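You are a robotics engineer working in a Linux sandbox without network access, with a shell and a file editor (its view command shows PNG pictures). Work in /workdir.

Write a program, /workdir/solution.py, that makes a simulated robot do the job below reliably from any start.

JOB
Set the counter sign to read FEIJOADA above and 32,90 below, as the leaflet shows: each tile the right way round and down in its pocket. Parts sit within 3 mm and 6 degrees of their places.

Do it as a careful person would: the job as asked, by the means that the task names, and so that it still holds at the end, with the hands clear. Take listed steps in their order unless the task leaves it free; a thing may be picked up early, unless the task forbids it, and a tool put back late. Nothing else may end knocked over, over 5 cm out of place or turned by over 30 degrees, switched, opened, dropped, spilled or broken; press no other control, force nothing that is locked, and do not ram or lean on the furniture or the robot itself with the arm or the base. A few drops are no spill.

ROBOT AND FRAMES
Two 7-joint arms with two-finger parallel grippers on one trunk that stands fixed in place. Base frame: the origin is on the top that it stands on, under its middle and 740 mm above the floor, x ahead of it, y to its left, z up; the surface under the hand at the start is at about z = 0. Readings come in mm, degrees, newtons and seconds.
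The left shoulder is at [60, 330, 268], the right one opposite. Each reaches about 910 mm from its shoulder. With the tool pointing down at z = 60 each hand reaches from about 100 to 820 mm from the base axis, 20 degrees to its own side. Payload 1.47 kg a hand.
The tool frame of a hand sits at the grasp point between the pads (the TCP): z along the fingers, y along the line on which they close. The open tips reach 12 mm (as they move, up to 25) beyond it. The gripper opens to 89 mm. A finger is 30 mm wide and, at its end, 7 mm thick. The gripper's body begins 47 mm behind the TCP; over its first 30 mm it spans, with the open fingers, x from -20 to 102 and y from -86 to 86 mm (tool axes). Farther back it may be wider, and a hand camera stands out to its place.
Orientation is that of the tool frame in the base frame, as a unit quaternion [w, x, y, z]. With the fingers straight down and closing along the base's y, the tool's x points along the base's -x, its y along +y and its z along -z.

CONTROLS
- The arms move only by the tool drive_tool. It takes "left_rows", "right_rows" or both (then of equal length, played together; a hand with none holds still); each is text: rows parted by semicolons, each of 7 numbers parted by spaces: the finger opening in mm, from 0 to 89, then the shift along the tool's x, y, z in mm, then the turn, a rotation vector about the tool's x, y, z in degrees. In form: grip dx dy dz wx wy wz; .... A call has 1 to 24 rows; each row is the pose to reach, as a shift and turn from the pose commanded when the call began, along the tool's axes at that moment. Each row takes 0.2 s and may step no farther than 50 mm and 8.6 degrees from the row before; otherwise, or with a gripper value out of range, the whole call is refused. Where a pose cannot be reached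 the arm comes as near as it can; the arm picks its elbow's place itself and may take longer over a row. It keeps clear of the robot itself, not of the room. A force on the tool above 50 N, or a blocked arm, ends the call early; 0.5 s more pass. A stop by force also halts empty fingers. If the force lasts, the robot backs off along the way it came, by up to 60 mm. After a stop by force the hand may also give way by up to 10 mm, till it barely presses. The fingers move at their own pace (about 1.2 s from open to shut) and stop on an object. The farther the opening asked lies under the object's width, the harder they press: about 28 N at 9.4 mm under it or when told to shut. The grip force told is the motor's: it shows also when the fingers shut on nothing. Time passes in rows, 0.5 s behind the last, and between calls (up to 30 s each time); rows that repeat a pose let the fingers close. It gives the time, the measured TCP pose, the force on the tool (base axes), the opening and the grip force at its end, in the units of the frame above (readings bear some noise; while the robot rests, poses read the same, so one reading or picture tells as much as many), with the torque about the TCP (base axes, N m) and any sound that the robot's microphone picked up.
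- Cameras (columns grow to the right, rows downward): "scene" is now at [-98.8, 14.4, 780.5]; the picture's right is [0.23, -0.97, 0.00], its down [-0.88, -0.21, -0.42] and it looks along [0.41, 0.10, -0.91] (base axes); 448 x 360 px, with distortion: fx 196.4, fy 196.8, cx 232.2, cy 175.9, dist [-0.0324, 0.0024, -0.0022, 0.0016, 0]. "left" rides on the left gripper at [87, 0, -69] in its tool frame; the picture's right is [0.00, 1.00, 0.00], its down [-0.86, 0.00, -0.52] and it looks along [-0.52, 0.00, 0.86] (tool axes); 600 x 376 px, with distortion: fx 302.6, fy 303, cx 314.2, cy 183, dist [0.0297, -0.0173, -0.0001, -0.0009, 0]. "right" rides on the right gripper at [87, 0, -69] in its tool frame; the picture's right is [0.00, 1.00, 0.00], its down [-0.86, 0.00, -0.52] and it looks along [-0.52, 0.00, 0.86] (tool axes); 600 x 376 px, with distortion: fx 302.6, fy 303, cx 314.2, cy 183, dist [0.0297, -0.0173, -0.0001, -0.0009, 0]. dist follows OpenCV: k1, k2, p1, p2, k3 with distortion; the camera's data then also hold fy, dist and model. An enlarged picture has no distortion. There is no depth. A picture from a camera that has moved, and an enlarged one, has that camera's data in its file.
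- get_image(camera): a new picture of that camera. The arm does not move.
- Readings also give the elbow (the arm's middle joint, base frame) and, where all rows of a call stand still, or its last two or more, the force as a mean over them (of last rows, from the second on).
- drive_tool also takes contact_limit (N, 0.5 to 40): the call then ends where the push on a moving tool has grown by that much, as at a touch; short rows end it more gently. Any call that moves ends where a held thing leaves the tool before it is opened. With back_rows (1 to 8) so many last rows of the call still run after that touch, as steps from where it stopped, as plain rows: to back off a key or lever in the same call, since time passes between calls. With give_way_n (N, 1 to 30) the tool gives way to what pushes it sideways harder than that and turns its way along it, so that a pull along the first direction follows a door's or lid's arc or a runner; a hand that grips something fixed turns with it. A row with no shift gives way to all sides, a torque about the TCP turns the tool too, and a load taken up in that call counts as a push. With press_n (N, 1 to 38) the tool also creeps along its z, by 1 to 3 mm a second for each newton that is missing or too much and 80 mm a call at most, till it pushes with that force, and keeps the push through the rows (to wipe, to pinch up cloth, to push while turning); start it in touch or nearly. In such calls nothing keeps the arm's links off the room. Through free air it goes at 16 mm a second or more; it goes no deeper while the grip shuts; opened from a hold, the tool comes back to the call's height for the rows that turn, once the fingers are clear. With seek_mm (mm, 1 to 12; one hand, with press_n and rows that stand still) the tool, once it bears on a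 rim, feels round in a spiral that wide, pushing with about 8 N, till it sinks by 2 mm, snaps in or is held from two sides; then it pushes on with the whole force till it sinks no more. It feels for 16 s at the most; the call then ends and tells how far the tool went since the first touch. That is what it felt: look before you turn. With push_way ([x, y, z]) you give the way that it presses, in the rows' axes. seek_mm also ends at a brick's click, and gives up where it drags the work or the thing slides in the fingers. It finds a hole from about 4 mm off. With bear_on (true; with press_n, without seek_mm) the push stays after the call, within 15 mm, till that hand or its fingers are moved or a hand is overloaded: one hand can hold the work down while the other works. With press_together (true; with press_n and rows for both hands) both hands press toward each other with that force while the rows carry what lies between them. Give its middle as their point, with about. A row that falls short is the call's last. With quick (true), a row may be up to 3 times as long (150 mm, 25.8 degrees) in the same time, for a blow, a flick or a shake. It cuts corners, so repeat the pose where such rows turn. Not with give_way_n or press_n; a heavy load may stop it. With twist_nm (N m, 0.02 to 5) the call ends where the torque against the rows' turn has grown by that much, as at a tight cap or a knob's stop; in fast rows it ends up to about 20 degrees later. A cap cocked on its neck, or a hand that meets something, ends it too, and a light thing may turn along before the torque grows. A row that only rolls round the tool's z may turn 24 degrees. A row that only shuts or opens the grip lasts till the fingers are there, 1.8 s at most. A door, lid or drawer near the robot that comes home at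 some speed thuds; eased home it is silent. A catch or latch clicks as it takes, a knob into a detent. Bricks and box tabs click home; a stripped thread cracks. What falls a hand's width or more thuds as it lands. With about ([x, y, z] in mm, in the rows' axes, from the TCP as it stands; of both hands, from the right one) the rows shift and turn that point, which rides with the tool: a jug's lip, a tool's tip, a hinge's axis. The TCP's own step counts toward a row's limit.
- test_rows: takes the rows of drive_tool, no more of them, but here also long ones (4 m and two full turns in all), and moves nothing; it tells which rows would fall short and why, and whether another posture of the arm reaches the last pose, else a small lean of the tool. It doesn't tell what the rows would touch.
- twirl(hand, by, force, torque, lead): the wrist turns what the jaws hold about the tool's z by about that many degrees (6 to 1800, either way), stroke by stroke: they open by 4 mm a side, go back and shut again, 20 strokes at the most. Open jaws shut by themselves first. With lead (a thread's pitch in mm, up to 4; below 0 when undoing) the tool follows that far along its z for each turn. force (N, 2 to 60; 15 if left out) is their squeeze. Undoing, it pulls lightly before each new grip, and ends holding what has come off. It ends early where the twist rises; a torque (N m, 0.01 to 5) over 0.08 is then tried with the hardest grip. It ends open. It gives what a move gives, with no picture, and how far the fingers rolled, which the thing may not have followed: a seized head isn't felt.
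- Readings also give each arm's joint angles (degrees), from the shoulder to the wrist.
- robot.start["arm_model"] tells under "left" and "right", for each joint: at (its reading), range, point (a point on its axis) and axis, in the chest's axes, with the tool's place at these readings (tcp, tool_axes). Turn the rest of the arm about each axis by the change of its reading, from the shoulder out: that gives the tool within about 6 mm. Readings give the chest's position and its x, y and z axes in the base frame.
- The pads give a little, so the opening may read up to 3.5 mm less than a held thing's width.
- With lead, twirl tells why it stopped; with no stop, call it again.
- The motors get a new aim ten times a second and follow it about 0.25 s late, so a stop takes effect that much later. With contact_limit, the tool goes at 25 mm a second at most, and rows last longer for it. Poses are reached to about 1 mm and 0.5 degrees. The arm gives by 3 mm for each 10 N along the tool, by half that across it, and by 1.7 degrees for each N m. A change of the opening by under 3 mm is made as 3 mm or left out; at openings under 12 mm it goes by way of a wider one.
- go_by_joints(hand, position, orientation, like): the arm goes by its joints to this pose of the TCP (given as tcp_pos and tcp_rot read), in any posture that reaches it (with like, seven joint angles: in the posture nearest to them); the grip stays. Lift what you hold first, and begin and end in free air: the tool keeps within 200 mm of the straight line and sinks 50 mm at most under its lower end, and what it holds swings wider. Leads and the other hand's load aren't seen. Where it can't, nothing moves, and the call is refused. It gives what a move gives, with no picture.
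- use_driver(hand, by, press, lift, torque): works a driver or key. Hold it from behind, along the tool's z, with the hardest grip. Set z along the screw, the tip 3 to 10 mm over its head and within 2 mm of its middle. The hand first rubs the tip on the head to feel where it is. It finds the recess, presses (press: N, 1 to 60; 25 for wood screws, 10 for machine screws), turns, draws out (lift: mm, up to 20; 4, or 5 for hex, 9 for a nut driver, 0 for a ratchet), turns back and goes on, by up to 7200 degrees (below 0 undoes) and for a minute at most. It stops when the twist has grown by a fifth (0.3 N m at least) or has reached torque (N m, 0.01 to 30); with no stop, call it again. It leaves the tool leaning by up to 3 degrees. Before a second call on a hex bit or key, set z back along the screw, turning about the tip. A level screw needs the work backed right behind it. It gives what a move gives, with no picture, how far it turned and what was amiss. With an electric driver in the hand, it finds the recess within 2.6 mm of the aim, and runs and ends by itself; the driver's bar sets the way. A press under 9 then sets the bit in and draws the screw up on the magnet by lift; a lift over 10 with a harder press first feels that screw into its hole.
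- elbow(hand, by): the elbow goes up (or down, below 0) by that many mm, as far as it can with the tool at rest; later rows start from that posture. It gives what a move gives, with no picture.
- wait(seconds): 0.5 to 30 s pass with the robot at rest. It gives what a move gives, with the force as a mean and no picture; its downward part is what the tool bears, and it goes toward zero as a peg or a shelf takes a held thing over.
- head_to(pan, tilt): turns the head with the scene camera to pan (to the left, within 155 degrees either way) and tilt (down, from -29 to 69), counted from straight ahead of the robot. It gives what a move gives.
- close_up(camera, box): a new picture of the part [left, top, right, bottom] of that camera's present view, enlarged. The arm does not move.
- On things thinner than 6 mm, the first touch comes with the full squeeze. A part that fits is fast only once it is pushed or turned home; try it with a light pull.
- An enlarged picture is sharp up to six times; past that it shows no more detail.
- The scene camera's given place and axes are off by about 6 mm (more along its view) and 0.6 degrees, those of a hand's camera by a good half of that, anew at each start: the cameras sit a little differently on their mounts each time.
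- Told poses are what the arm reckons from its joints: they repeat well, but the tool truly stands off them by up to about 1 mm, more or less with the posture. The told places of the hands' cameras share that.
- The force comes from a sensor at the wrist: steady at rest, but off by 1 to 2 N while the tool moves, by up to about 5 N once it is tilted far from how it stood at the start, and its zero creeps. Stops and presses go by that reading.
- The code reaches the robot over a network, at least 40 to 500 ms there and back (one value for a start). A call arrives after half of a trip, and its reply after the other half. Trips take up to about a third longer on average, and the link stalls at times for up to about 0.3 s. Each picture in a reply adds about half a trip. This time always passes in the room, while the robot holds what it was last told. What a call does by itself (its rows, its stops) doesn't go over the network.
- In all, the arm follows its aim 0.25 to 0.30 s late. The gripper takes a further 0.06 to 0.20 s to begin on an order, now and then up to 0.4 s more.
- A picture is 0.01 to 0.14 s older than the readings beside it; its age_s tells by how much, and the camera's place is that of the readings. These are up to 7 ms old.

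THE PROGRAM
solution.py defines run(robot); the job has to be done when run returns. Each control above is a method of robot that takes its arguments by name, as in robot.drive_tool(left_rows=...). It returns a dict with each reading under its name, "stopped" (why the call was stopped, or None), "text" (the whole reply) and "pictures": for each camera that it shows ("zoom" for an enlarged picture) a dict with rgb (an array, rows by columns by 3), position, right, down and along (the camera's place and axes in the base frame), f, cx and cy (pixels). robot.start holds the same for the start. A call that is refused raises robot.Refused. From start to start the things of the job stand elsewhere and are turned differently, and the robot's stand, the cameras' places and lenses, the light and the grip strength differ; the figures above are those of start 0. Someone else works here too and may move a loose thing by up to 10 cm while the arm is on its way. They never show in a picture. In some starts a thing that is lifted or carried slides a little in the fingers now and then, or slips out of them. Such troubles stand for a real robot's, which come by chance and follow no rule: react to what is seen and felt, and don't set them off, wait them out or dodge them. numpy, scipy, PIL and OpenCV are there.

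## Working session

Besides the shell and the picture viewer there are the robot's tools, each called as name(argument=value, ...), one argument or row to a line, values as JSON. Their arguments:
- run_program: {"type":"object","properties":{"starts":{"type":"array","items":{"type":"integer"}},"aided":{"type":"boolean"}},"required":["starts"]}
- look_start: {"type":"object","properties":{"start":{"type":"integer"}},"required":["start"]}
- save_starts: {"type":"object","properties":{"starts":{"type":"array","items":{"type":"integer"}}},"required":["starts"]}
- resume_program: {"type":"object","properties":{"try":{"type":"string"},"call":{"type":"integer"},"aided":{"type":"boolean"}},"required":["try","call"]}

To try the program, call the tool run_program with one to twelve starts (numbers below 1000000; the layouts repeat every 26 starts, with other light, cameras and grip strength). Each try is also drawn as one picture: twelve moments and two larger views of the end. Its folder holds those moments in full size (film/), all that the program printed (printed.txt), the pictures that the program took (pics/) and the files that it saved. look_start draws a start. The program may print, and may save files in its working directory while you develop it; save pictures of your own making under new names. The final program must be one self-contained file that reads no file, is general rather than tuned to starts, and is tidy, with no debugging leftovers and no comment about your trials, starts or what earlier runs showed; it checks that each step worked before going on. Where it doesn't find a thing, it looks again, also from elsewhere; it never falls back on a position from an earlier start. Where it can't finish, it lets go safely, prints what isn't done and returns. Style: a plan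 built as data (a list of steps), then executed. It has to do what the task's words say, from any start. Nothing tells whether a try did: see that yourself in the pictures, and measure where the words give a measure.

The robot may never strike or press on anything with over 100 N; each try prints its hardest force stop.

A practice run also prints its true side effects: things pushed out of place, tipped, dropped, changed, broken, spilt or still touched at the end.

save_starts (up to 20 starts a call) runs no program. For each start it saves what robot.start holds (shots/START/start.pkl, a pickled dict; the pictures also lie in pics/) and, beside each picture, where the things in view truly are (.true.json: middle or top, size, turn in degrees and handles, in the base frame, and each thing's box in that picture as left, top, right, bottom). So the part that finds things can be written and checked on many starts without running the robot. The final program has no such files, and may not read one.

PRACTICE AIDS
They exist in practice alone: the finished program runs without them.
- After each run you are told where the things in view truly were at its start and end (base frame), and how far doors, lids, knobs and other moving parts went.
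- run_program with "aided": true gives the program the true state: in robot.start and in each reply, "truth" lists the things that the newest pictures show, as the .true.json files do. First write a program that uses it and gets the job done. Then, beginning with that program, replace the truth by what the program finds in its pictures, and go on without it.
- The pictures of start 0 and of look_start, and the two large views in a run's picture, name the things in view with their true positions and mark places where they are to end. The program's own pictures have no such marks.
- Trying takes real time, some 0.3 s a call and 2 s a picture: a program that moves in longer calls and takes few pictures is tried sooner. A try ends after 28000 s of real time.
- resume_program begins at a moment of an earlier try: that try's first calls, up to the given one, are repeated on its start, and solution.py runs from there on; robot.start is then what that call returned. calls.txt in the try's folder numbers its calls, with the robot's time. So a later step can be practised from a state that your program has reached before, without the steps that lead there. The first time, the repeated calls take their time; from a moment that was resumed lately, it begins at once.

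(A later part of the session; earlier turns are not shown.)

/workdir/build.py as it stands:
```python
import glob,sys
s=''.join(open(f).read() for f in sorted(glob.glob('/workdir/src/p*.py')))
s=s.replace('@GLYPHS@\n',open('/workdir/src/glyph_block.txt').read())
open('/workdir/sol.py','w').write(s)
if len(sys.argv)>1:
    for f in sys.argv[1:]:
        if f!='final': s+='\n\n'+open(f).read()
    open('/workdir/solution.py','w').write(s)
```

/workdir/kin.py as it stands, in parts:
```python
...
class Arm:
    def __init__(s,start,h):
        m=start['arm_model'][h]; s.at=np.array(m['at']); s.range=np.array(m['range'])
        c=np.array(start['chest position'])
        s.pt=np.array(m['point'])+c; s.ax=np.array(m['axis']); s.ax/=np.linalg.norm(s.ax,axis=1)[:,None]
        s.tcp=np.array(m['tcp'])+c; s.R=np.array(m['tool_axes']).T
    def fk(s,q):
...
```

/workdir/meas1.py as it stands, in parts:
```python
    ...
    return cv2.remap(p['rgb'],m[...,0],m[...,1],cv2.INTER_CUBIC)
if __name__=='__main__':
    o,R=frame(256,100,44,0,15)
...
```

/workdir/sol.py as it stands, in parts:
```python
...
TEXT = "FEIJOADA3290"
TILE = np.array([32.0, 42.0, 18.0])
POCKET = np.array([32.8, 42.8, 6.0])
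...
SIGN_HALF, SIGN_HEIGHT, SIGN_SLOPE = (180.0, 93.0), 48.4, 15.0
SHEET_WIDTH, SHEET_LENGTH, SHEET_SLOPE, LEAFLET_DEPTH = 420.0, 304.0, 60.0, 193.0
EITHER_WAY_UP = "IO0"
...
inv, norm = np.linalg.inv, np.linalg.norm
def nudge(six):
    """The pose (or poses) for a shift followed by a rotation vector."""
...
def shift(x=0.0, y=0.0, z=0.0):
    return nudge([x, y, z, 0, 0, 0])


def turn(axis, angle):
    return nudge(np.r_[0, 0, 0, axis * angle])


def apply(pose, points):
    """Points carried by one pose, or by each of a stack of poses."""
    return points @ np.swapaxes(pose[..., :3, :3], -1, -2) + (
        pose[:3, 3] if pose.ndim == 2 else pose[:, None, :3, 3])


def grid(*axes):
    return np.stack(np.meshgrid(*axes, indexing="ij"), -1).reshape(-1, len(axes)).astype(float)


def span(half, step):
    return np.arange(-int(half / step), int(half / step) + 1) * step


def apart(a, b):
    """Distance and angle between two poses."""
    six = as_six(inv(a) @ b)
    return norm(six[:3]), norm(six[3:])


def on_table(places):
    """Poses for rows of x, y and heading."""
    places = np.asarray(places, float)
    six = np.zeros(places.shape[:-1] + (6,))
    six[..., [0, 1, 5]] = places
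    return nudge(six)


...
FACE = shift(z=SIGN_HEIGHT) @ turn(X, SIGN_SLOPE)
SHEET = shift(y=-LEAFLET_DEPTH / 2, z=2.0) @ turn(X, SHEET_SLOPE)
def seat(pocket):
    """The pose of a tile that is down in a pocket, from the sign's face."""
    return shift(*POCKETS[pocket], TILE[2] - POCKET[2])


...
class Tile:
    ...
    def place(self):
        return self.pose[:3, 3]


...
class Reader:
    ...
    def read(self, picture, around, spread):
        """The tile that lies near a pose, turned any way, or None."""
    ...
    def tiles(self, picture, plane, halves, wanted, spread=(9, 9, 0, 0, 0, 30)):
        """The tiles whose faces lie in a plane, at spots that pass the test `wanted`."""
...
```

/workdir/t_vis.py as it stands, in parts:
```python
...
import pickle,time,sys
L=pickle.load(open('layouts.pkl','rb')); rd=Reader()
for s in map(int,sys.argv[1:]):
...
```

```bash
cd /workdir; cat > src/p3_body.py <<'EOF'
# ------------------------------------------------------------------------------ the robot's shape

SIDES = {"left": 1, "right": -1}
CAMERA = nudge([87.0, 0, -69.0, 0, 0, 0]) @ turn(Y, -31.2) @ turn(Z, 90)


def tip_reach(opening):
    """How far the finger tips stand beyond the tool's origin."""
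    return np.sqrt(55.0 ** 2 - (opening / 2 - 8.9) ** 2) - 29.7


def hand_balls(opening, load=None):
    """Balls (x, y, z, radius) that fill the hand and the tile that it holds at the pose `load`."""
    tip, pad = tip_reach(opening), opening / 2
    finger = [(x, pad + 3.5, tip - back, 3.5) for x in (-13, -6, 0, 6, 13) for back in (3, 10)]
    finger += [(x, pad + 7, tip - back, 7) for x in (-9, 0, 9) for back in (19, 30, 41)]
    finger += [(0, pad + 20, tip - 58, 14), (0, pad + 35, tip - 80, 16),
               (0, 34, -68, 24), (0, 18, -100, 40), (0, 18, -135, 40)]
    balls = np.vstack([finger, np.array(finger) * [1, -1, 1, 1],
                       [(0, 0, -68, 24), (93, 0, -86, 30), (62, 0, -108, 20), (-44, 0, -105, 24),
                        (0, 0, -175, 42), (0, 0, -215, 42), (0, 0, -255, 44)]])
    if load is None:
        return balls
    corners = apply(load, grid([-9, 9], [-14, 14], [-9]))
    return np.vstack([balls, np.c_[corners, np.full(4, 12.0)]])


def carried(poses, balls):
    """Balls moved by each of a stack of poses."""
    return np.dstack([apply(poses, balls[:, :3]), np.tile(balls[:, 3], (len(poses), 1))])


def line_of_balls(first, last, radius, count):
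    return np.c_[np.linspace(first, last, count), np.full(count, radius)]


def trunk_balls():
    """The parts of the robot that never move: the head's post and the feet of the arms."""
    parts = [line_of_balls((0, 0, 10), (0, 0, 85), 45, 4),
             line_of_balls((0, 0, 100), (58, 0, 100), 28, 4),
             line_of_balls((0, 0, 100), (-100, 0, 780), 42, 18)]
    angles = np.radians(np.arange(0, 360, 15))
    for y in (330, -330):
        parts += [line_of_balls((60, y, 10), (60, y, 270), 49, 12),
                  line_of_balls((0, y, 45), (-20, y, 45), 35, 2),
                  np.c_[60 + 53 * np.cos(angles), y + 53 * np.sin(angles),
                        np.full(24, 4.0), np.full(24, 11.0)]]
    return np.vstack(parts)


def room_between(balls, others):
    """The least room between each set of balls and another set."""
    a, b = balls[..., :3], others[..., :3]
    squares = ((a * a).sum(-1)[..., None] + (b * b).sum(-1)[..., None, :]
               - 2 * a @ np.swapaxes(b, -1, -2))
    return (np.sqrt(np.abs(squares)) - balls[..., 3:] - others[..., None, :, 3]).min((-1, -2))


class Arm:
    """The joints and links of one arm. A posture is a row of seven angles."""

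    def __init__(self, start, hand):
        model, chest = start["arm_model"][hand], np.eye(4)
        chest[:3, :3], chest[:3, 3] = np.array(start["chest axes"]).T, start["chest position"]
        self.side, self.at = SIDES[hand], np.array(model["at"])
        self.low, self.high = np.array(model["range"]).T + np.array([[1], [-1]]) * [
            8, 5, 8, 2, 8, 5, 8]
        self.points = apply(chest, np.array(model["point"]))
        self.axes = np.array(model["axis"]) @ chest[:3, :3].T
        self.axes /= norm(self.axes, axis=1, keepdims=True)
        self.rest = np.eye(4)
        self.rest[:3, :3] = Rotation.from_matrix(np.array(model["tool_axes"]).T).as_matrix()
        self.rest[:3, 3] = model["tcp"]
        self.rest = chest @ self.rest
        _, shoulder, upper, elbow, wrist, _, _ = self.points
        inward, up = -self.side * self.axes[1], (upper - shoulder) / norm(upper - shoulder)
        forearm = wrist + 190 * self.axes[4] * np.sign(self.axes[4] @ (elbow - wrist))
        self.upper_arm = np.vstack([
            line_of_balls(shoulder + 65 * inward, shoulder + 55 * inward + 100 * up, 54, 3),
            line_of_balls(shoulder + 30 * inward + 140 * up, upper, 48, 5)])
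        self.forearm = np.vstack([
            line_of_balls(elbow - 28 * self.axes[3], elbow + 28 * self.axes[3], 58, 2),
            line_of_balls((elbow + forearm) / 2, forearm, 52, 3),
            line_of_balls(forearm, wrist, 46, 5)[1:],
            line_of_balls(wrist - 30 * self.axes[5], wrist + 30 * self.axes[5], 46, 2)])

    def links(self, postures):
        """How each link has moved from the model's posture: seven stacks of poses."""
        turns = self.axes[:, None] * np.radians(postures - self.at).T[..., None]
        links = np.tile(np.eye(4), turns.shape[:2] + (1, 1))
        links[..., :3, :3] = Rotation.from_rotvec(turns.reshape(-1, 3)).as_matrix().reshape(
            7, -1, 3, 3)
        links[..., :3, 3] = self.points[:, None] - np.einsum(
            "jnab,jb->jna", links[..., :3, :3], self.points)
        for joint in range(1, 7):
            links[joint] = links[joint - 1] @ links[joint]
        return links

    def tool(self, posture):
        return self.links(posture[None])[6, 0] @ self.rest

    def balls(self, postures, hand):
        """The balls of the upper arm, the forearm and the hand in each posture."""
        links = self.links(postures)
        return (carried(links[1], self.upper_arm), carried(links[3], self.forearm),
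                carried(links[6] @ self.rest, hand))

    def seeds(self, pose):
        """Postures to start from, with the elbow up and leaning to either side."""
        x, y, _ = apply(pose, np.array([0, 0, -247.0])) - self.points[0]
        bearing = -self.side * np.degrees(np.arctan2(y, x))
        roll = bearing + self.side * np.degrees(np.arctan2(pose[1, 0], pose[0, 0]))
        return np.array([[bearing + swing, pitch, -swing, 130, 0, 60, roll] for swing, pitch in (
            (0, 0), (45, -30), (-45, -30), (45, 30), (-45, 30), (90, 35), (-90, 35))])

    def solve(self, pose, seeds):
        """The postures near the seeds that put the tool at a pose, and which of them do."""
        postures = np.array(seeds, float)
        for _ in range(30):
            links = self.links(postures)
            tools = links[6] @ self.rest
            twist = Rotation.from_matrix(pose[:3, :3] @ tools[:, :3, :3].swapaxes(1, 2))
            errors = np.c_[pose[:3, 3] - tools[:, :3, 3], 200 * twist.as_rotvec()]
            if abs(errors).max() < 0.3:
                break
            axes = np.einsum("jnab,jb->nja", links[..., :3, :3], self.axes)
            points = (np.einsum("jnab,jb->nja", links[..., :3, :3], self.points)
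                      + links[..., :3, 3].swapaxes(0, 1))
            rates = np.dstack([np.cross(axes, tools[:, None, :3, 3] - points), 200 * axes])
            steps = np.degrees(rates @ np.linalg.solve(
                rates.swapaxes(1, 2) @ rates + 100 * np.eye(6), errors[..., None]))[..., 0]
            postures += steps * 25 / np.maximum(abs(steps).max(1, keepdims=True), 25)
            postures[:, :6] = np.clip(postures[:, :6], self.low[:6], self.high[:6])
        postures[:, 6] = (postures[:, 6] + 180) % 360 - 180
        return postures, (abs(errors).max(1) < 1) & (abs(postures[:, 6]) < self.high[6])

    def strain(self, postures):
        """Grows as the arm twists, and as its joints near their ends."""
        slack = np.minimum(postures - self.low, self.high - postures)
        return (abs(postures[:, 2]) + 0.5 * abs(postures[:, 4])
                + 3 * np.maximum(12 - slack, 0).sum(1))


# ------------------------------------------------------------------------------ what is in the way


@dataclass
class Block:
    """A box, perhaps cut by a sloping face, with a margin to keep from it."""
    pose: np.ndarray
    half: tuple
    margin: float
    face: np.ndarray = None

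    def distance(self, points):
        beyond = abs(apply(inv(self.pose), points)) - self.half
        distance = norm(np.maximum(beyond, 0), axis=-1) + np.minimum(beyond.max(-1), 0)
        if self.face is not None:
            distance = np.maximum(distance, (points - self.face[:3, 3]) @ self.face[:3, 2])
        return distance - self.margin


class Scene:
    """What is known of the things on the table."""

    def __init__(self):
        self.face = None            # the pose of the sign's face
        self.leaflet = None         # the pose of the leaflet's foot
        self.tiles = []             # the loose tiles
        self.seated = set()         # the pockets that are filled

    def fixtures(self):
        if self.face is None:
            return [Block(shift(600, 0, 140), (250, 900, 140), 0)]
        sign = self.face @ inv(FACE)
        return [Block(sign @ shift(z=36), (SIGN_HALF[0] + 2, SIGN_HALF[1] + 2, 38), 0, self.face),
                Block(self.leaflet @ shift(z=132), (SHEET_WIDTH / 2, LEAFLET_DEPTH / 2, 134), 22,
                      self.leaflet @ SHEET)]

    def blocks(self, but=None):
        """All that a hand must keep clear of, but for one tile."""
        middle = shift(z=-TILE[2] / 2)
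        return ([Block(shift(z=-100), (2000, 2000, 100), 0)] + self.fixtures()
                + [Block(tile.pose @ middle, TILE / 2, 1.5) for tile in self.tiles
                   if tile is not but]
                + [Block(self.face @ seat(k) @ middle, TILE / 2, 0.5) for k in self.seated])

    def clearance(self, balls, but=None):
        """The least room that each set of balls has."""
        return np.min([(block.distance(balls[..., :3]) - balls[..., 3]).min(-1)
                       for block in self.blocks(but)], 0)

    def hides(self, eye, point):
        """Whether the sign or the leaflet stands between a camera and a point."""
        ray = np.linspace(point, eye, 60)
        return any((block.distance(ray) + block.margin).min() < -2 for block in self.fixtures())


EOF
cat > src/p4_plan.py <<'EOF'
# ------------------------------------------------------------------------------ planning

PARKED = np.array([-125.0, -10, 0, 105, 0, 85, 0])
TRUNK = trunk_balls()


@dataclass(eq=False)
class Grasp:
    """A way to hold a tile: the tool's pose in the tile's axes."""
    pose: np.ndarray
    width: float
    opening: float
    seats: bool         # the fingers leave the tile's lower part free for the pocket
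    cost: float

    @property
    def load(self):
        return inv(self.pose)


def list_grasps():
    """All grasps, best first: upright, in the middle, and with the fingers well apart."""
    grasps = []
    for side, lean, back, gap, lift in itertools.product(
            range(4), (0, 15, 30, 45, 60), (0, 7, 13), (14, 8), (7.8, 3.5)):
        width = TILE[1 - side % 2]
        seats = side % 2 == 0 and lift > POCKET[2]
        if seats or lift < POCKET[2]:
            pose = (turn(Z, 90 * side) @ shift(lean / 3 - 16 - back, 0, lift - TILE[2])
                    @ turn(X, 180) @ turn(Y, lean) @ shift(16, 0, -tip_reach(width)))
            grasps.append(Grasp(pose, width, width + gap, seats,
                                lean + lean ** 2 / 60 + 4 * back + 5 * (14 - gap)))
    return sorted(grasps, key=lambda grasp: grasp.cost)


def approach(tool, up):
    """The tool's poses on its way in: hovering, close above and at the work."""
    close = shift(*(30 * up)) @ tool
    return [close @ shift(z=-45), close, tool]


@dataclass
class Reach:
    """A hand's way in to a tile's pose, and the posture that it starts from."""
    hand: str
    grasp: Grasp
    target: np.ndarray
    posture: np.ndarray

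    @property
    def poses(self):
        return approach(self.target @ self.grasp.pose, self.target[:3, 2])


class Planner:
    """Finds grasps, postures and ways that keep clear of everything."""

    def __init__(self, arms, scene):
        self.arms, self.scene, self.grasps = arms, scene, list_grasps()
        self.postures = {}          # where each arm is taken to be while the other one moves
        self.barred = []            # hands and poses that the robot could not reach

    def other_parts(self, hand):
        other = next(name for name in SIDES if name != hand)
        parts = self.arms[other].balls(self.postures.get(other, PARKED)[None], hand_balls(89))
        return np.vstack([TRUNK] + [part[0] for part in parts])

    def clearance(self, hand, postures, balls, but=None):
        """For each posture, the least room to the things and to the robot itself."""
        upper, fore, held = self.arms[hand].balls(postures, balls)
        others = self.other_parts(hand)
        far = others[norm(others[:, :2] - self.arms[hand].points[0, :2], axis=1) > 120]
        return (self.scene.clearance(np.hstack([fore, held]), but),
                np.min([room_between(held, others), room_between(held, upper),
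                        room_between(fore, others), room_between(upper, far)], 0))

    def posture_for(self, hand, poses, balls, but=None, room=1.0):
        """The best posture at the first pose from which the hand can go on through the rest."""
        if any(hand == name and np.less(apart(poses[-1], pose), (6, 5)).all()
               for name, pose in self.barred):
            return None
        held = carried(np.array(poses), balls)
        if min(self.scene.clearance(held, but).min() - room,
               room_between(held, self.other_parts(hand)).min() - SELF_ROOM) < 0:
            return None
        arm = self.arms[hand]
        postures, costs = arm.seeds(poses[-1]), 0
        for number, pose in enumerate(poses[::-1]):
            solved, good = arm.solve(pose, postures)
            if number:
                good &= abs(solved - postures).max(1) < 45
            things, own = self.clearance(hand, solved, balls, but)
            good &= (things > room) & (own > SELF_ROOM)
            if not good.any():
                return None
            costs = (costs + arm.strain(solved) + 3 * np.maximum(30 - own, 0))[good]
            postures = solved[good]
        return postures[costs.argmin()]

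    def reach(self, hand, grasp, target, opening, but=None):
        """The way in to take or leave a tile at a target pose, or None."""
        balls = np.vstack([hand_balls(opening), hand_balls(grasp.width)])
        poses = approach(target @ grasp.pose, target[:3, 2])
        posture = self.posture_for(hand, poses, balls, but)
        return None if posture is None else Reach(hand, grasp, target, posture)

    def to_pocket(self, hand, grasp, pocket):
        """The way in to a pocket for a tile held with this grasp, or None."""
        if grasp.seats:
            for angle in (0, 180) if TEXT[pocket] in EITHER_WAY_UP else (0,):
                target = self.scene.face @ seat(pocket) @ turn(Z, angle)
                reach = self.reach(hand, grasp, target, grasp.width + 8)
                if reach:
                    return reach
        return None

    def choices(self, tile, busy):
        """Hands and grasps to try on a tile, best first; the busy hand is preferred."""
        def cost(choice):
            hand, grasp = choice
            distance = norm(tile.place[:2] - self.arms[hand].points[0, :2])
            return grasp.cost + 12 * (hand != busy) + 0.1 * max(abs(distance - 430) - 150, 0)

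        return sorted(itertools.product(SIDES, self.grasps), key=cost)

    def direct(self, tile, pocket, busy, dearest=np.inf):
        """The way in to take a tile so that it can go straight into its pocket, or None."""
        for hand, grasp in self.choices(tile, busy):
            if grasp.seats and grasp.cost <= dearest:
                reach = self.reach(hand, grasp, tile.pose, grasp.opening, tile)
                if reach and self.to_pocket(hand, grasp, pocket):
                    return reach
        return None


EOF
sed -i 's/^TRUNK = trunk_balls()/TRUNK = trunk_balls()\nSELF_ROOM = 4.0/' src/p4_plan.py
cat > t_plan.py <<'EOF'
from sol import *
import pickle,time,sys
L=pickle.load(open('layouts.pkl','rb')); st=pickle.load(open('shots/0/start.pkl','rb'))
arms={h:Arm(st,h) for h in SIDES}
def scene_of(s):
    l=L[s]; sc=Scene(); sc.face=on_table(l['sign'])@FACE; sc.leaflet=on_table(l['leaflet'])
    sc.tiles=[Tile(g,shift(z=18)@on_table([x,y,w])) for g,x,y,w in l['tiles']]
    return sc
def desc(g):
    lean=np.degrees(np.arccos(-g.pose[2,2])); return f'l{lean:.0f}c{g.cost:.0f}'
if __name__=='__main__':
  print(arms['left'].tool(PARKED).round(1))
  for s in map(int,sys.argv[1:]):
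    sc=scene_of(s); P=Planner(arms,sc); out=[]; busy='left'; t0=time.time()
    for k,g in enumerate(TEXT):
        t=[t for t in sc.tiles if t.glyph==g][0]
        r=P.direct(t,k,busy)
        if r: busy=r.hand; out.append(f'{g}:{r.hand[0]}{desc(r.grasp)}'.replace('l0c0',''))
        else:
            pk=next((r for h,gr in P.choices(t,busy) for r in [P.reach(h,gr,t.pose,gr.opening,t)] if r),None)
            out.append(f'{g}:RELAY({t.place[0]:.0f},{t.place[1]:.0f})'+(f'[{pk.hand[0]}{desc(pk.grasp)}w{pk.grasp.width:.0f}]' if pk else '[NONE]'))
        sc.tiles.remove(t); sc.seated.add(k)
    print(s,' '.join(out),f'{time.time()-t0:.1f}s',flush=True)
EOF
python3 build.py; python3 t_plan.py $(seq 0 25)
```

```text
[[-6.000e-01  8.000e-01  0.000e+00 -1.834e+02]
 [ 8.000e-01  6.000e-01 -0.000e+00  6.781e+02]
 [-0.000e+00  0.000e+00 -1.000e+00  3.661e+02]
 [ 0.000e+00  0.000e+00  0.000e+00  1.000e+00]]
0 F:rl0c82 E:r I:l J:l O:l A:rl45c79 D:r A:ll45c79 3:RELAY(189,331)[ll30c45w42] 2:ll15c47 9:RELAY(101,-251)[ll45c107w32] 0:l 1.7s
1 F:l E:l I:l J:l O:l A:l D:l A:l 3:ll45c109 2:r 9:rl30c45 0:l 0.5s
2 F:r E:l I:l J:l O:l A:ll30c45 D:l A:ll30c45 3:RELAY(176,349)[ll30c45w32] 2:l 9:l 0:l 1.1s
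3 F:l E:l I:l J:ll30c45 O:l A:l D:r A:ll15c19 3:ll15c19 2:l 9:l 0:l 0.6s
4 F:rl45c79 E:r I:l J:r O:r A:r D:r A:rl15c19 3:r 2:r 9:r 0:l 0.5s
5 F:ll15c19 E:RELAY(-2,104)[ll0c0w42] I:ll30c45 J:ll30c45 O:r A:ll15c19 D:l A:l 3:ll45c79 2:ll45c79 9:ll30c45 0:ll15c19 2.4s
6 F:rl15c19 E:l I:l J:rl15c19 O:r A:RELAY(44,234)[rl45c107w32] D:rl15c19 A:RELAY(131,-411)[rl30c73w32] 3:r 2:r 9:ll15c19 0:l 1.7s
7 F:l E:l I:l J:l O:l A:l D:r A:l 3:ll30c73 2:r 9:r 0:l 0.9s
8 F:r E:r I:l J:RELAY(348,230)[ll0c0w32] O:l A:ll30c45 D:l A:rl45c161 3:r 2:r 9:l 0:l 0.7s
9 F:r E:rl45c79 I:l J:l O:r A:r D:r A:rl60c120 3:ll30c45 2:r 9:RELAY(230,-405)[rl15c19w32] 0:l 2.3s
10 F:l E:ll30c45 I:l J:l O:ll15c19 A:l D:l A:l 3:ll30c45 2:l 9:l 0:l 0.5s
11 F:l E:ll15c19 I:l J:l O:l A:ll30c45 D:l A:ll30c45 3:RELAY(231,380)[ll15c19w42] 2:l 9:l 0:l 1.6s
12 F:ll15c19 E:l I:l J:l O:l A:r D:r A:r 3:RELAY(62,245)[NONE] 2:r 9:l 0:l 1.1s
13 F:rl15c19 E:r I:l J:l O:l A:ll30c45 D:r A:r 3:r 2:r 9:rl30c45 0:l 0.4s
14 F:l E:ll30c73 I:l J:l O:l A:l D:r A:l 3:ll30c73 2:r 9:r 0:l 0.7s
15 F:r E:l I:l J:l O:l A:l D:l A:ll45c79 3:r 2:RELAY(298,-172)[rl0c0w32] 9:ll45c79 0:l 0.6s
16 F:l E:l I:l J:l O:ll15c49 A:r D:r A:r 3:r 2:l 9:ll15c19 0:l 0.4s
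17 F:l E:l I:l J:l O:ll30c127 A:l D:r A:rl30c45 3:RELAY(162,401)[ll30c45w42] 2:r 9:l 0:l 1.4s
18 F:rl15c19 E:ll15c19 I:l J:l O:l A:ll15c19 D:l A:ll30c45 3:RELAY(187,392)[ll30c45w42] 2:l 9:l 0:l 1.7s
19 F:l E:l I:l J:l O:l A:ll30c45 D:l A:ll15c19 3:RELAY(169,381)[ll30c45w42] 2:l 9:l 0:l 1.4s
20 F:RELAY(486,6)[ll45c79w32] E:rl45c79 I:ll30c45 J:ll30c45 O:r A:ll15c19 D:l A:l 3:RELAY(64,430)[ll45c79w32] 2:ll45c79 9:RELAY(31,88)[ll30c45w42] 0:ll15c19 3.3s
21 F:l E:ll15c19 I:l J:l O:l A:l D:l A:ll30c45 3:ll30c73 2:r 9:rl15c47 0:l 1.0s
22 F:l E:l I:l J:l O:l A:l D:l A:ll15c19 3:ll30c73 2:r 9:r 0:l 0.5s
23 F:l E:ll30c45 I:ll45c79 J:l O:l A:ll15c19 D:r A:rl60c120 3:RELAY(167,305)[rl30c73w32] 2:r 9:r 0:l 1.3s
24 F:r E:r I:l J:l O:l A:ll15c19 D:r A:rl45c107 3:RELAY(159,335)[rl45c79w42] 2:r 9:r 0:l 1.1s
25 F:rl15c19 E:rl15c19 I:ll15c19 J:RELAY(305,437)[ll0c0w32] O:l A:l D:l A:l 3:ll60c120 2:r 9:l 0:l 2.1s
```

```bash
cd /workdir; python3 - <<'EOF'
import re
s=open('src/p3_body.py').read()
old=s[s.index("    def hides(self, eye, point):"):]
new='''    def hides(self, eye, points):
        """Whether the sign or the leaflet stands between a camera and each point."""
        rays = np.linspace(points, eye, 40)
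        return np.any([(block.distance(rays) + block.margin).min(0) < -3
                       for block in self.fixtures()], 0)

    def forget_view(self):
        """Count the whole table as unseen."""
        points = grid(np.arange(-60, 661, 30), self.face[1, 3] + span(660, 30), [TILE[2]])
        sign, leaflet = (block.distance(points) + block.margin for block in self.fixtures())
        points[sign < 0, 2] = 80
        self.unseen = points[(leaflet > 10) & (room_between(np.c_[points, 0 * sign][:, None],
                                                            TRUNK) > 10)]


'''
s=s.replace(old,new)
s=s.replace("        self.seated = set()         # the pockets that are filled\n","        self.seated = set()         # the pockets that are filled\n        self.unseen = None          # points of the table that no picture has shown well\n")
s=s.replace('''def room_between(balls, others):''','''TRUNK = trunk_balls()


def shaded(eye, points, balls):
    """Whether any of the balls lies on or near the line of sight to each point."""
    rays, middles = points - eye, balls[:, :3] - eye
    parts = np.clip(middles @ rays.T / (rays * rays).sum(1), 0, 1)
    gaps = norm(parts[..., None] * rays - middles[:, None], axis=2) - balls[:, 3:]
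    return (gaps < 20 * parts).any(0)


def room_between(balls, others):''')
open('src/p3_body.py','w').write(s)
EOF
cat > src/p4_plan.py <<'EOF'
# ------------------------------------------------------------------------------ planning

PARKED = np.array([-125.0, -10, 0, 105, 0, 85, 0])
SELF_ROOM = 4.0


@dataclass(eq=False)
class Grasp:
    """A way to hold a tile: the tool's pose in the tile's axes."""
    pose: np.ndarray
    width: float
    opening: float
    seats: bool         # the fingers leave the tile's lower part free for the pocket
    cost: float = 0.0

    @property
    def load(self):
        return inv(self.pose)


def list_grasps():
    """All grasps, best first: upright, in the middle, and with the fingers well apart."""
    grasps = []
    for side, lean, back, gap, lift in itertools.product(
            range(4), (0, 15, -15, 30, -28, 45, 60), (0, 7, 13), (14, 8), (7.8, 3.5)):
        width, way = TILE[1 - side % 2], 1 if lean >= 0 else -1
        seats = side % 2 == 0 and lift > POCKET[2]
        if seats or lift < POCKET[2]:
            pose = (turn(Z, 90 * side) @ shift(lean / 3 - way * (16 + back), 0, lift - TILE[2])
                    @ turn(X, 180) @ turn(Y, lean) @ shift(16 * way, 0, -tip_reach(width)))
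            cost = abs(lean) * (2 - way) + lean ** 2 / 60 + 4 * back + 5 * (14 - gap)
            grasps.append(Grasp(pose, width, width + gap, seats, cost))
    return sorted(grasps, key=lambda grasp: grasp.cost)


def approach(tool, up):
    """The tool's poses on its way in: hovering, close above and at the work."""
    close = shift(*(30 * up)) @ tool
    return [close @ shift(z=-45), close, tool]


@dataclass
class Reach:
    """A hand's way in to a tile's pose, and the posture that it starts from."""
    hand: str
    grasp: Grasp
    target: np.ndarray
    posture: np.ndarray

    @property
    def poses(self):
        return approach(self.target @ self.grasp.pose, self.target[:3, 2])


class Planner:
    """Finds grasps, postures and ways that keep clear of everything."""

    def __init__(self, arms, scene):
        self.arms, self.scene, self.grasps = arms, scene, list_grasps()
        self.barred = []            # hands and tool poses that turned out not to work

    def other_parts(self, hand, posture=PARKED):
        """The balls of the trunk, and of the other arm in a posture."""
        other = next(arm for name, arm in self.arms.items() if name != hand)
        return np.vstack([TRUNK] + [part[0] for part in other.balls(posture[None], hand_balls(89))])

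    def clearance(self, hand, postures, balls, others, but=None):
        """For each posture, the least room to the things and to the robot itself."""
        upper, fore, held = self.arms[hand].balls(postures, balls)
        far = others[norm(others[:, :2] - self.arms[hand].points[0, :2], axis=1) > 120]
        return (self.scene.clearance(np.hstack([fore, held]), but),
                np.min([room_between(held, others), room_between(held, upper),
                        room_between(fore, others), room_between(upper, far)], 0))

    def posture_for(self, hand, poses, balls, but=None, room=1.0):
        """The best posture at the first pose from which the hand can go on through the rest."""
        if any(hand == name and np.less(apart(poses[-1], pose), (5, 5)).all()
               for name, pose in self.barred):
            return None
        arm, others, held = self.arms[hand], self.other_parts(hand), carried(np.array(poses), balls)
        if (self.scene.clearance(held, but).min() < room
                or room_between(held, others).min() < SELF_ROOM):
            return None
        postures, costs = arm.seeds(poses[-1]), 0
        for number, pose in enumerate(poses[::-1]):
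            solved, good = arm.solve(pose, postures)
            if number:
                good &= abs(solved - postures).max(1) < 45
            things, own = self.clearance(hand, solved, balls, others, but)
            good &= (things > room) & (own > SELF_ROOM)
            if not good.any():
                return None
            costs = (costs + arm.strain(solved) + 3 * np.maximum(30 - own, 0))[good]
            postures = solved[good]
        return postures[costs.argmin()]

    def reach(self, hand, grasp, target, opening, but=None):
        """The way in to take or leave a tile at a target pose, or None."""
        balls = np.vstack([hand_balls(opening), hand_balls(grasp.width)])
        poses = approach(target @ grasp.pose, target[:3, 2])
        posture = self.posture_for(hand, poses, balls, but)
        return None if posture is None else Reach(hand, grasp, target, posture)

    def to_pocket(self, hand, grasp, pocket, but=None):
        """The way in to a pocket for a tile held with this grasp, or None."""
        angles = (0, 180) if TEXT[pocket] in EITHER_WAY_UP else (0,)
        return next(filter(None, (
            self.reach(hand, grasp, self.scene.face @ seat(pocket) @ turn(Z, angle),
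                       grasp.width + 8, but) for angle in angles if grasp.seats)), None)

    def choices(self, place, busy):
        """Hands and grasps for a tile at a place, best first; the busy hand is preferred."""
        def cost(choice):
            hand, grasp = choice
            distance = norm(place[:2] - self.arms[hand].points[0, :2])
            return grasp.cost + 12 * (hand != busy) + 0.1 * max(abs(distance - 430) - 150, 0)

        return sorted(itertools.product(SIDES, self.grasps), key=cost)

    def to_tile(self, tile, pocket, busy):
        """The way in to take a tile: for its pocket at once, else for a stop on the table."""
        reaches = []
        for hand, grasp in self.choices(tile.place, busy):
            if grasp.seats:
                reach = self.reach(hand, grasp, tile.pose, grasp.opening, tile)
                if reach and self.to_pocket(hand, grasp, pocket, tile):
                    return reach
        for hand, grasp in self.choices(tile.place, busy):
            reach = not grasp.seats and self.reach(hand, grasp, tile.pose, grasp.opening, tile)
            if reach and self.to_stop(hand, grasp, tile.place, pocket, tile):
                return reach
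            reaches += [reach] if reach else []
            if len(reaches) > 5:
                break
        return None

    def free_places(self, near, but=None):
        """Places on the table that were seen to be free, nearest first."""
        scene = self.scene
        places = grid(np.arange(130, 541, 40), scene.face[1, 3] + span(480, 40), [TILE[2]])
        room = np.min([block.distance(places) for block in scene.blocks(but)[1:]], 0)
        unseen = norm(places[:, None] - scene.unseen, axis=2).min(1, initial=np.inf)
        bases = np.min([norm(places - arm.points[0] * [1, 1, 0], axis=1)
                        for arm in self.arms.values()], 0)
        costs = (norm(places - near, axis=1) + norm(places - scene.face[:3, 3], axis=1)
                 + 8 * np.maximum(90 - room, 0) + 4 * np.maximum(300 - bases, 0)
                 + 1000 * (unseen < 45))
        return places[[k for k in np.argsort(costs) if room[k] > 50]]

    def to_stop(self, hand, grasp, near, pocket=None, but=None):
        """The way to lay a held tile on the table where it can be taken again for its pocket."""
        takers = [] if pocket is None else list(itertools.islice(
            (choice for choice in self.choices(self.scene.face[:3, 3], hand)
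             if self.to_pocket(*choice, pocket, but)), 6))
        for place, angle in itertools.product(self.free_places(near, but)[:24], range(0, 360, 45)):
            target = shift(*place) @ turn(Z, angle)
            reach = self.reach(hand, grasp, target, grasp.opening, but)
            if reach and (pocket is None or any(
                    self.reach(name, next_grasp, target, next_grasp.opening + 10, but)
                    for name, next_grasp in takers)):
                return reach
        return None

    def view(self, hand, point, heading=None):
        """A posture in which a hand's camera looks down on a point, or None."""
        arm, others = self.arms[hand], self.other_parts(hand)
        if heading is None:
            x, y, _ = arm.points[0] - point
            heading = np.degrees(np.arctan2(y, x))
        options = grid(span(150, 30), (-10, 10, -30, 30), (290, 380))
        costs = abs(options[:, 0]) + 1.5 * abs(options[:, 1] + 5) + 0.3 * options[:, 2]
        for swing, tilt, distance in options[np.argsort(costs)]:
            eye = (shift(*point) @ turn(Z, heading + swing) @ turn(X, 180) @ turn(Y, tilt)
                   @ turn(Z, 90) @ shift(z=-distance))
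            if not (self.scene.hides(eye[:3, 3], point[None])
                    | shaded(eye[:3, 3], point[None], others)):
                posture = self.posture_for(hand, [eye @ inv(CAMERA)], hand_balls(89), room=25)
                if posture is not None:
                    return posture
        return None

    def stations(self, hand, ends):
        """Postures to pass through: above both ends, and all round the shoulder."""
        arm, stations = self.arms[hand], []
        for end in ends:
            for up, back in ((60, 0), (140, 0), (40, 60), (260, 0)):
                solved, good = arm.solve(shift(z=up) @ arm.tool(end) @ shift(z=-back), [end])
                stations += list(solved[good])
        for bearing, pitch in itertools.product((-125, -70, -20, 30, 75), (-10, -35)):
            stations.append(np.r_[bearing, pitch, 0, 105, 0, 75 - pitch, np.mean(ends, 0)[6]])
        return stations

    def way(self, hand, first, last, balls, other, refused=()):
        """Postures that lead from the first to the last by clear, straight moves of the joints."""
        arm, others = self.arms[hand], self.other_parts(hand, other)
        stations = np.array([first, last] + self.stations(hand, [first, last]))
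        things, own = self.clearance(hand, stations[:2], balls, others)

        def clear(a, b):
            if any(abs(stations[[a, b]] - move).max() < 3 for move in refused):
                return False
            count = int(abs(stations[a] - stations[b]).max() / 2) + 3
            postures = np.linspace(stations[a], stations[b], count)
            path = (arm.links(postures)[6] @ arm.rest)[:, :3, 3]
            if (norm(path - np.linspace(path[0], path[-1], count), axis=1).max() > 170
                    or path[:, 2].min() < min(path[0, 2], path[-1, 2]) - 25):
                return False
            ends = [k for k in (a, b) if k < 2]
            rooms = self.clearance(hand, postures, balls, others)
            return (rooms[0].min() > min([25, *(things[ends] - 2)])
                    and rooms[1].min() > min([15, *(own[ends] - 2)]))

        queue, done = [(0.0, 0.0, [0])], set()
        while queue:
            _, cost, path = heapq.heappop(queue)
            here = path[-1]
            if here in done or (here and not clear(*path[-2:])):
                continue
            if here == 1:
                return stations[path[1:]]
            done.add(here)
            weights = [1, 1, 0.7, 0.7, 0.4, 0.4, 0.3]
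            steps = norm((stations - stations[here]) * weights, axis=1) + 25
            rests = norm((stations - last) * weights, axis=1)
            for k in set(range(len(stations))) - done:
                heapq.heappush(queue, (cost + steps[k] + rests[k], cost + steps[k], path + [k]))
        return None


EOF
cat > t_plan.py <<'EOF'
from sol import *
import pickle,time,sys
L=pickle.load(open('layouts.pkl','rb')); st=pickle.load(open('shots/0/start.pkl','rb'))
arms={h:Arm(st,h) for h in SIDES}
def scene_of(s):
    l=L[s]; sc=Scene(); sc.face=on_table(l['sign'])@FACE; sc.leaflet=on_table(l['leaflet'])
    sc.tiles=[Tile(g,shift(z=18)@on_table([x,y,w])) for g,x,y,w in l['tiles']]
    sc.unseen=np.zeros((0,3))
    return sc
def desc(g):
    lean=np.degrees(np.arcsin(g.pose[2,0])); return f'l{lean:.0f}c{g.cost:.0f}'.replace('l-0','l0').replace('l0c0','')+('s' if g.width<40 else '')
if __name__=='__main__':
  for s in map(int,sys.argv[1:]):
    sc=scene_of(s); P=Planner(arms,sc); out=[]; busy='left'; t0=time.time(); q={h:PARKED for h in SIDES}; legs=[]
    def go(h,post,balls):
        for o in SIDES:
            if o!=h and q[o] is not PARKED:
                w=P.way(o,q[o],PARKED,hand_balls(56),q[h]); q[o]=PARKED
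                if w is None: out.append('NOPARK')
        w=P.way(h,q[h],post,balls,PARKED); q[h]=post
        if w is None: out.append('NOWAY')
        else: legs.append(len(w))
    for h in SIDES:
        for hd in (90,180,270):
            v=P.view(h,sc.face[:3,3],hd)
            if v is None: out.append('NOVIEW')
            else: go(h,v,hand_balls(89))
    for k,g in enumerate(TEXT):
        t=[t for t in sc.tiles if t.glyph==g][0]; txt=g+':'
        for it in range(3):
            r=P.to_tile(t,k,busy)
            if not r: txt+=f'NONE({t.place[0]:.0f},{t.place[1]:.0f})'; break
            busy=r.hand; txt+=r.hand[0].upper()+desc(r.grasp); go(busy,r.posture,hand_balls(r.grasp.opening)); sc.tiles.remove(t)
            p=P.to_pocket(busy,r.grasp,k)
            if p: go(busy,p.posture,hand_balls(r.grasp.width,r.grasp.load)); sc.seated.add(k); break
            p=P.to_stop(busy,r.grasp,t.place,k); go(busy,p.posture,hand_balls(r.grasp.width,r.grasp.load))
            t=Tile(g,p.target); sc.tiles.append(t); txt+=f'>({t.place[0]:.0f},{t.place[1]:.0f})'
        out.append(txt)
    print(s,' '.join(out),f'{time.time()-t0:.1f}s legs {np.mean(legs):.1f} {max(legs)}',flush=True)
EOF
python3 build.py; python3 t_plan.py $(seq 0 25)
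```

```text
0 F:Rl0c82 E:R I:L J:L O:L NOWAY A:Rl45c79 NOWAY D:R NOWAY A:Ll45c79 NOWAY 3:Ll30c45>(410,460)L 2:Ll15c47 9:Ll-15c77 0:L 4.2s legs 1.4 3
1 F:L E:L I:L J:L O:L A:L D:L A:L 3:Ll45c109 2:R 9:Rl30c45 0:L 2.0s legs 1.4 3
2 F:R E:L I:L J:L O:L A:Ll30c45 D:L A:Ll30c45 3:Ll30c45s>(130,20)L 2:L 9:L NOWAY NOWAY 0:L 3.3s legs 1.4 3
3 F:L E:L I:L J:Ll30c45 O:L A:L D:R A:Ll15c19 3:Ll15c19 2:L 9:L 0:L 2.3s legs 1.5 3
4 F:Rl-15c49 E:R I:L J:R O:R A:R D:R A:Rl15c19 3:R 2:R 9:R 0:L 2.3s legs 1.5 3
5 F:Ll15c19 NOWAY NOWAY E:L>(170,20)Ll15c19 I:Ll30c45 J:Ll30c45 O:R A:Ll15c19 D:L A:L 3:Ll45c79 2:Ll45c79 9:Ll30c45 0:Ll15c19 6.7s legs 1.5 3
6 F:Rl15c19 E:L I:L J:Rl15c19 O:R A:Rl-15c49 D:Rl15c19 A:Rl30c73s>(330,-440)R 3:R 2:R 9:Ll15c19 0:L 4.0s legs 1.5 3
7 F:L E:L I:L J:L O:L A:L D:R A:L 3:Ll30c73 2:R 9:R 0:L 2.8s legs 1.6 3
8 F:R E:R I:L J:Ls>(130,40)Ll15c19 O:L A:Ll30c45 D:L NOWAY NOWAY A:Rl45c161 3:R 2:R 9:L 0:L 3.8s legs 1.6 3
9 F:R E:Rl45c79 I:L J:L O:R A:R D:R A:Rl60c120 3:Ll30c45 2:R 9:Rl15c19s>(330,-460)R 0:L 5.5s legs 1.5 2
10 F:L E:Ll30c45 I:L J:L O:Ll15c19 A:L D:L A:L 3:Ll30c45 2:L 9:L 0:L 2.0s legs 1.4 3
11 F:L E:Ll15c19 I:L J:L O:L A:Ll30c45 D:L A:Ll30c45 3:Ll15c19>(450,510)Ll15c19 2:L 9:L 0:L 3.8s legs 1.4 3
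12 F:Ll15c19 E:L I:L J:L O:L A:R D:R A:R 3:Rl-15c77s>(130,10)Rl15c19 2:R 9:L 0:L 2.9s legs 1.5 3
13 F:Rl15c19 E:R I:L J:L O:L A:Ll30c45 D:R A:R 3:R 2:R 9:Rl30c45 0:L 2.9s legs 1.5 2
14 F:L E:Ll30c73 I:L J:L O:L A:L D:R A:L 3:Ll30c73 2:R 9:R 0:L 2.7s legs 1.4 3
15 F:R E:L I:L J:L O:L A:L D:L NOWAY A:Ll45c79 3:R 2:Rs>(370,-230)R 9:Ll-15c49 0:L 3.3s legs 1.6 3
16 F:L E:L I:L J:L O:Ll15c49 A:R D:R A:R 3:R 2:L 9:Ll15c19 0:L 2.0s legs 1.5 3
17 F:L E:L I:L J:L O:Ll30c127 A:L D:R A:Rl30c45 3:Ll30c45s>(450,510)Ll15c19 2:L 9:L 0:L 4.2s legs 1.5 3
18 F:Rl15c19 E:Ll15c19 I:L J:L O:L A:Ll15c19 D:L A:Ll30c45 3:Ll30c45>(410,510)Ll15c19 2:L 9:L 0:L 3.8s legs 1.4 3
19 F:L E:L I:L J:L O:L A:Ll30c45 D:L A:Ll15c19 3:Ll30c45>(130,70)R 2:R 9:R 0:L 4.0s legs 1.6 3
20 F:Ll-15c49s>(490,-60)Ll15c19 E:Rl45c79 I:Ll30c45 NOWAY J:Ll30c45 NOPARK O:R A:Ll15c19 D:L A:L 3:Ll45c79s>(130,620)Ll45c79 2:Ll45c79 9:Ll30c45>(170,20)Ll30c45 0:Ll15c19 9.5s legs 1.5 3
21 F:L E:Ll15c19 I:L J:L O:L A:L D:L A:Ll30c45 3:Ll30c73 2:R 9:Rl15c47 0:L 2.2s legs 1.3 3
22 F:L E:L I:L J:L O:L A:L D:L A:Ll15c19 3:Ll30c73 2:R 9:R 0:L 2.0s legs 1.3 3
23 F:L E:Ll30c45 I:Ll-15c49 J:L O:L A:Ll15c19 D:R A:Rl-28c97 3:Rl-15c49s>(130,20)R 2:R 9:R 0:L 3.1s legs 1.4 3
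24 F:R E:R I:L J:L O:L A:Ll15c19 D:R A:Rl45c107 3:Rl45c79>(130,20)Rl15c19 2:R 9:R 0:L 3.1s legs 1.4 2
25 F:Rl15c19 E:Rl15c19 I:Ll15c19 J:Ls>(330,640)Ll15c19 O:L A:L D:L A:L 3:Ll60c120 2:R 9:L 0:L 3.9s legs 1.4 3
```

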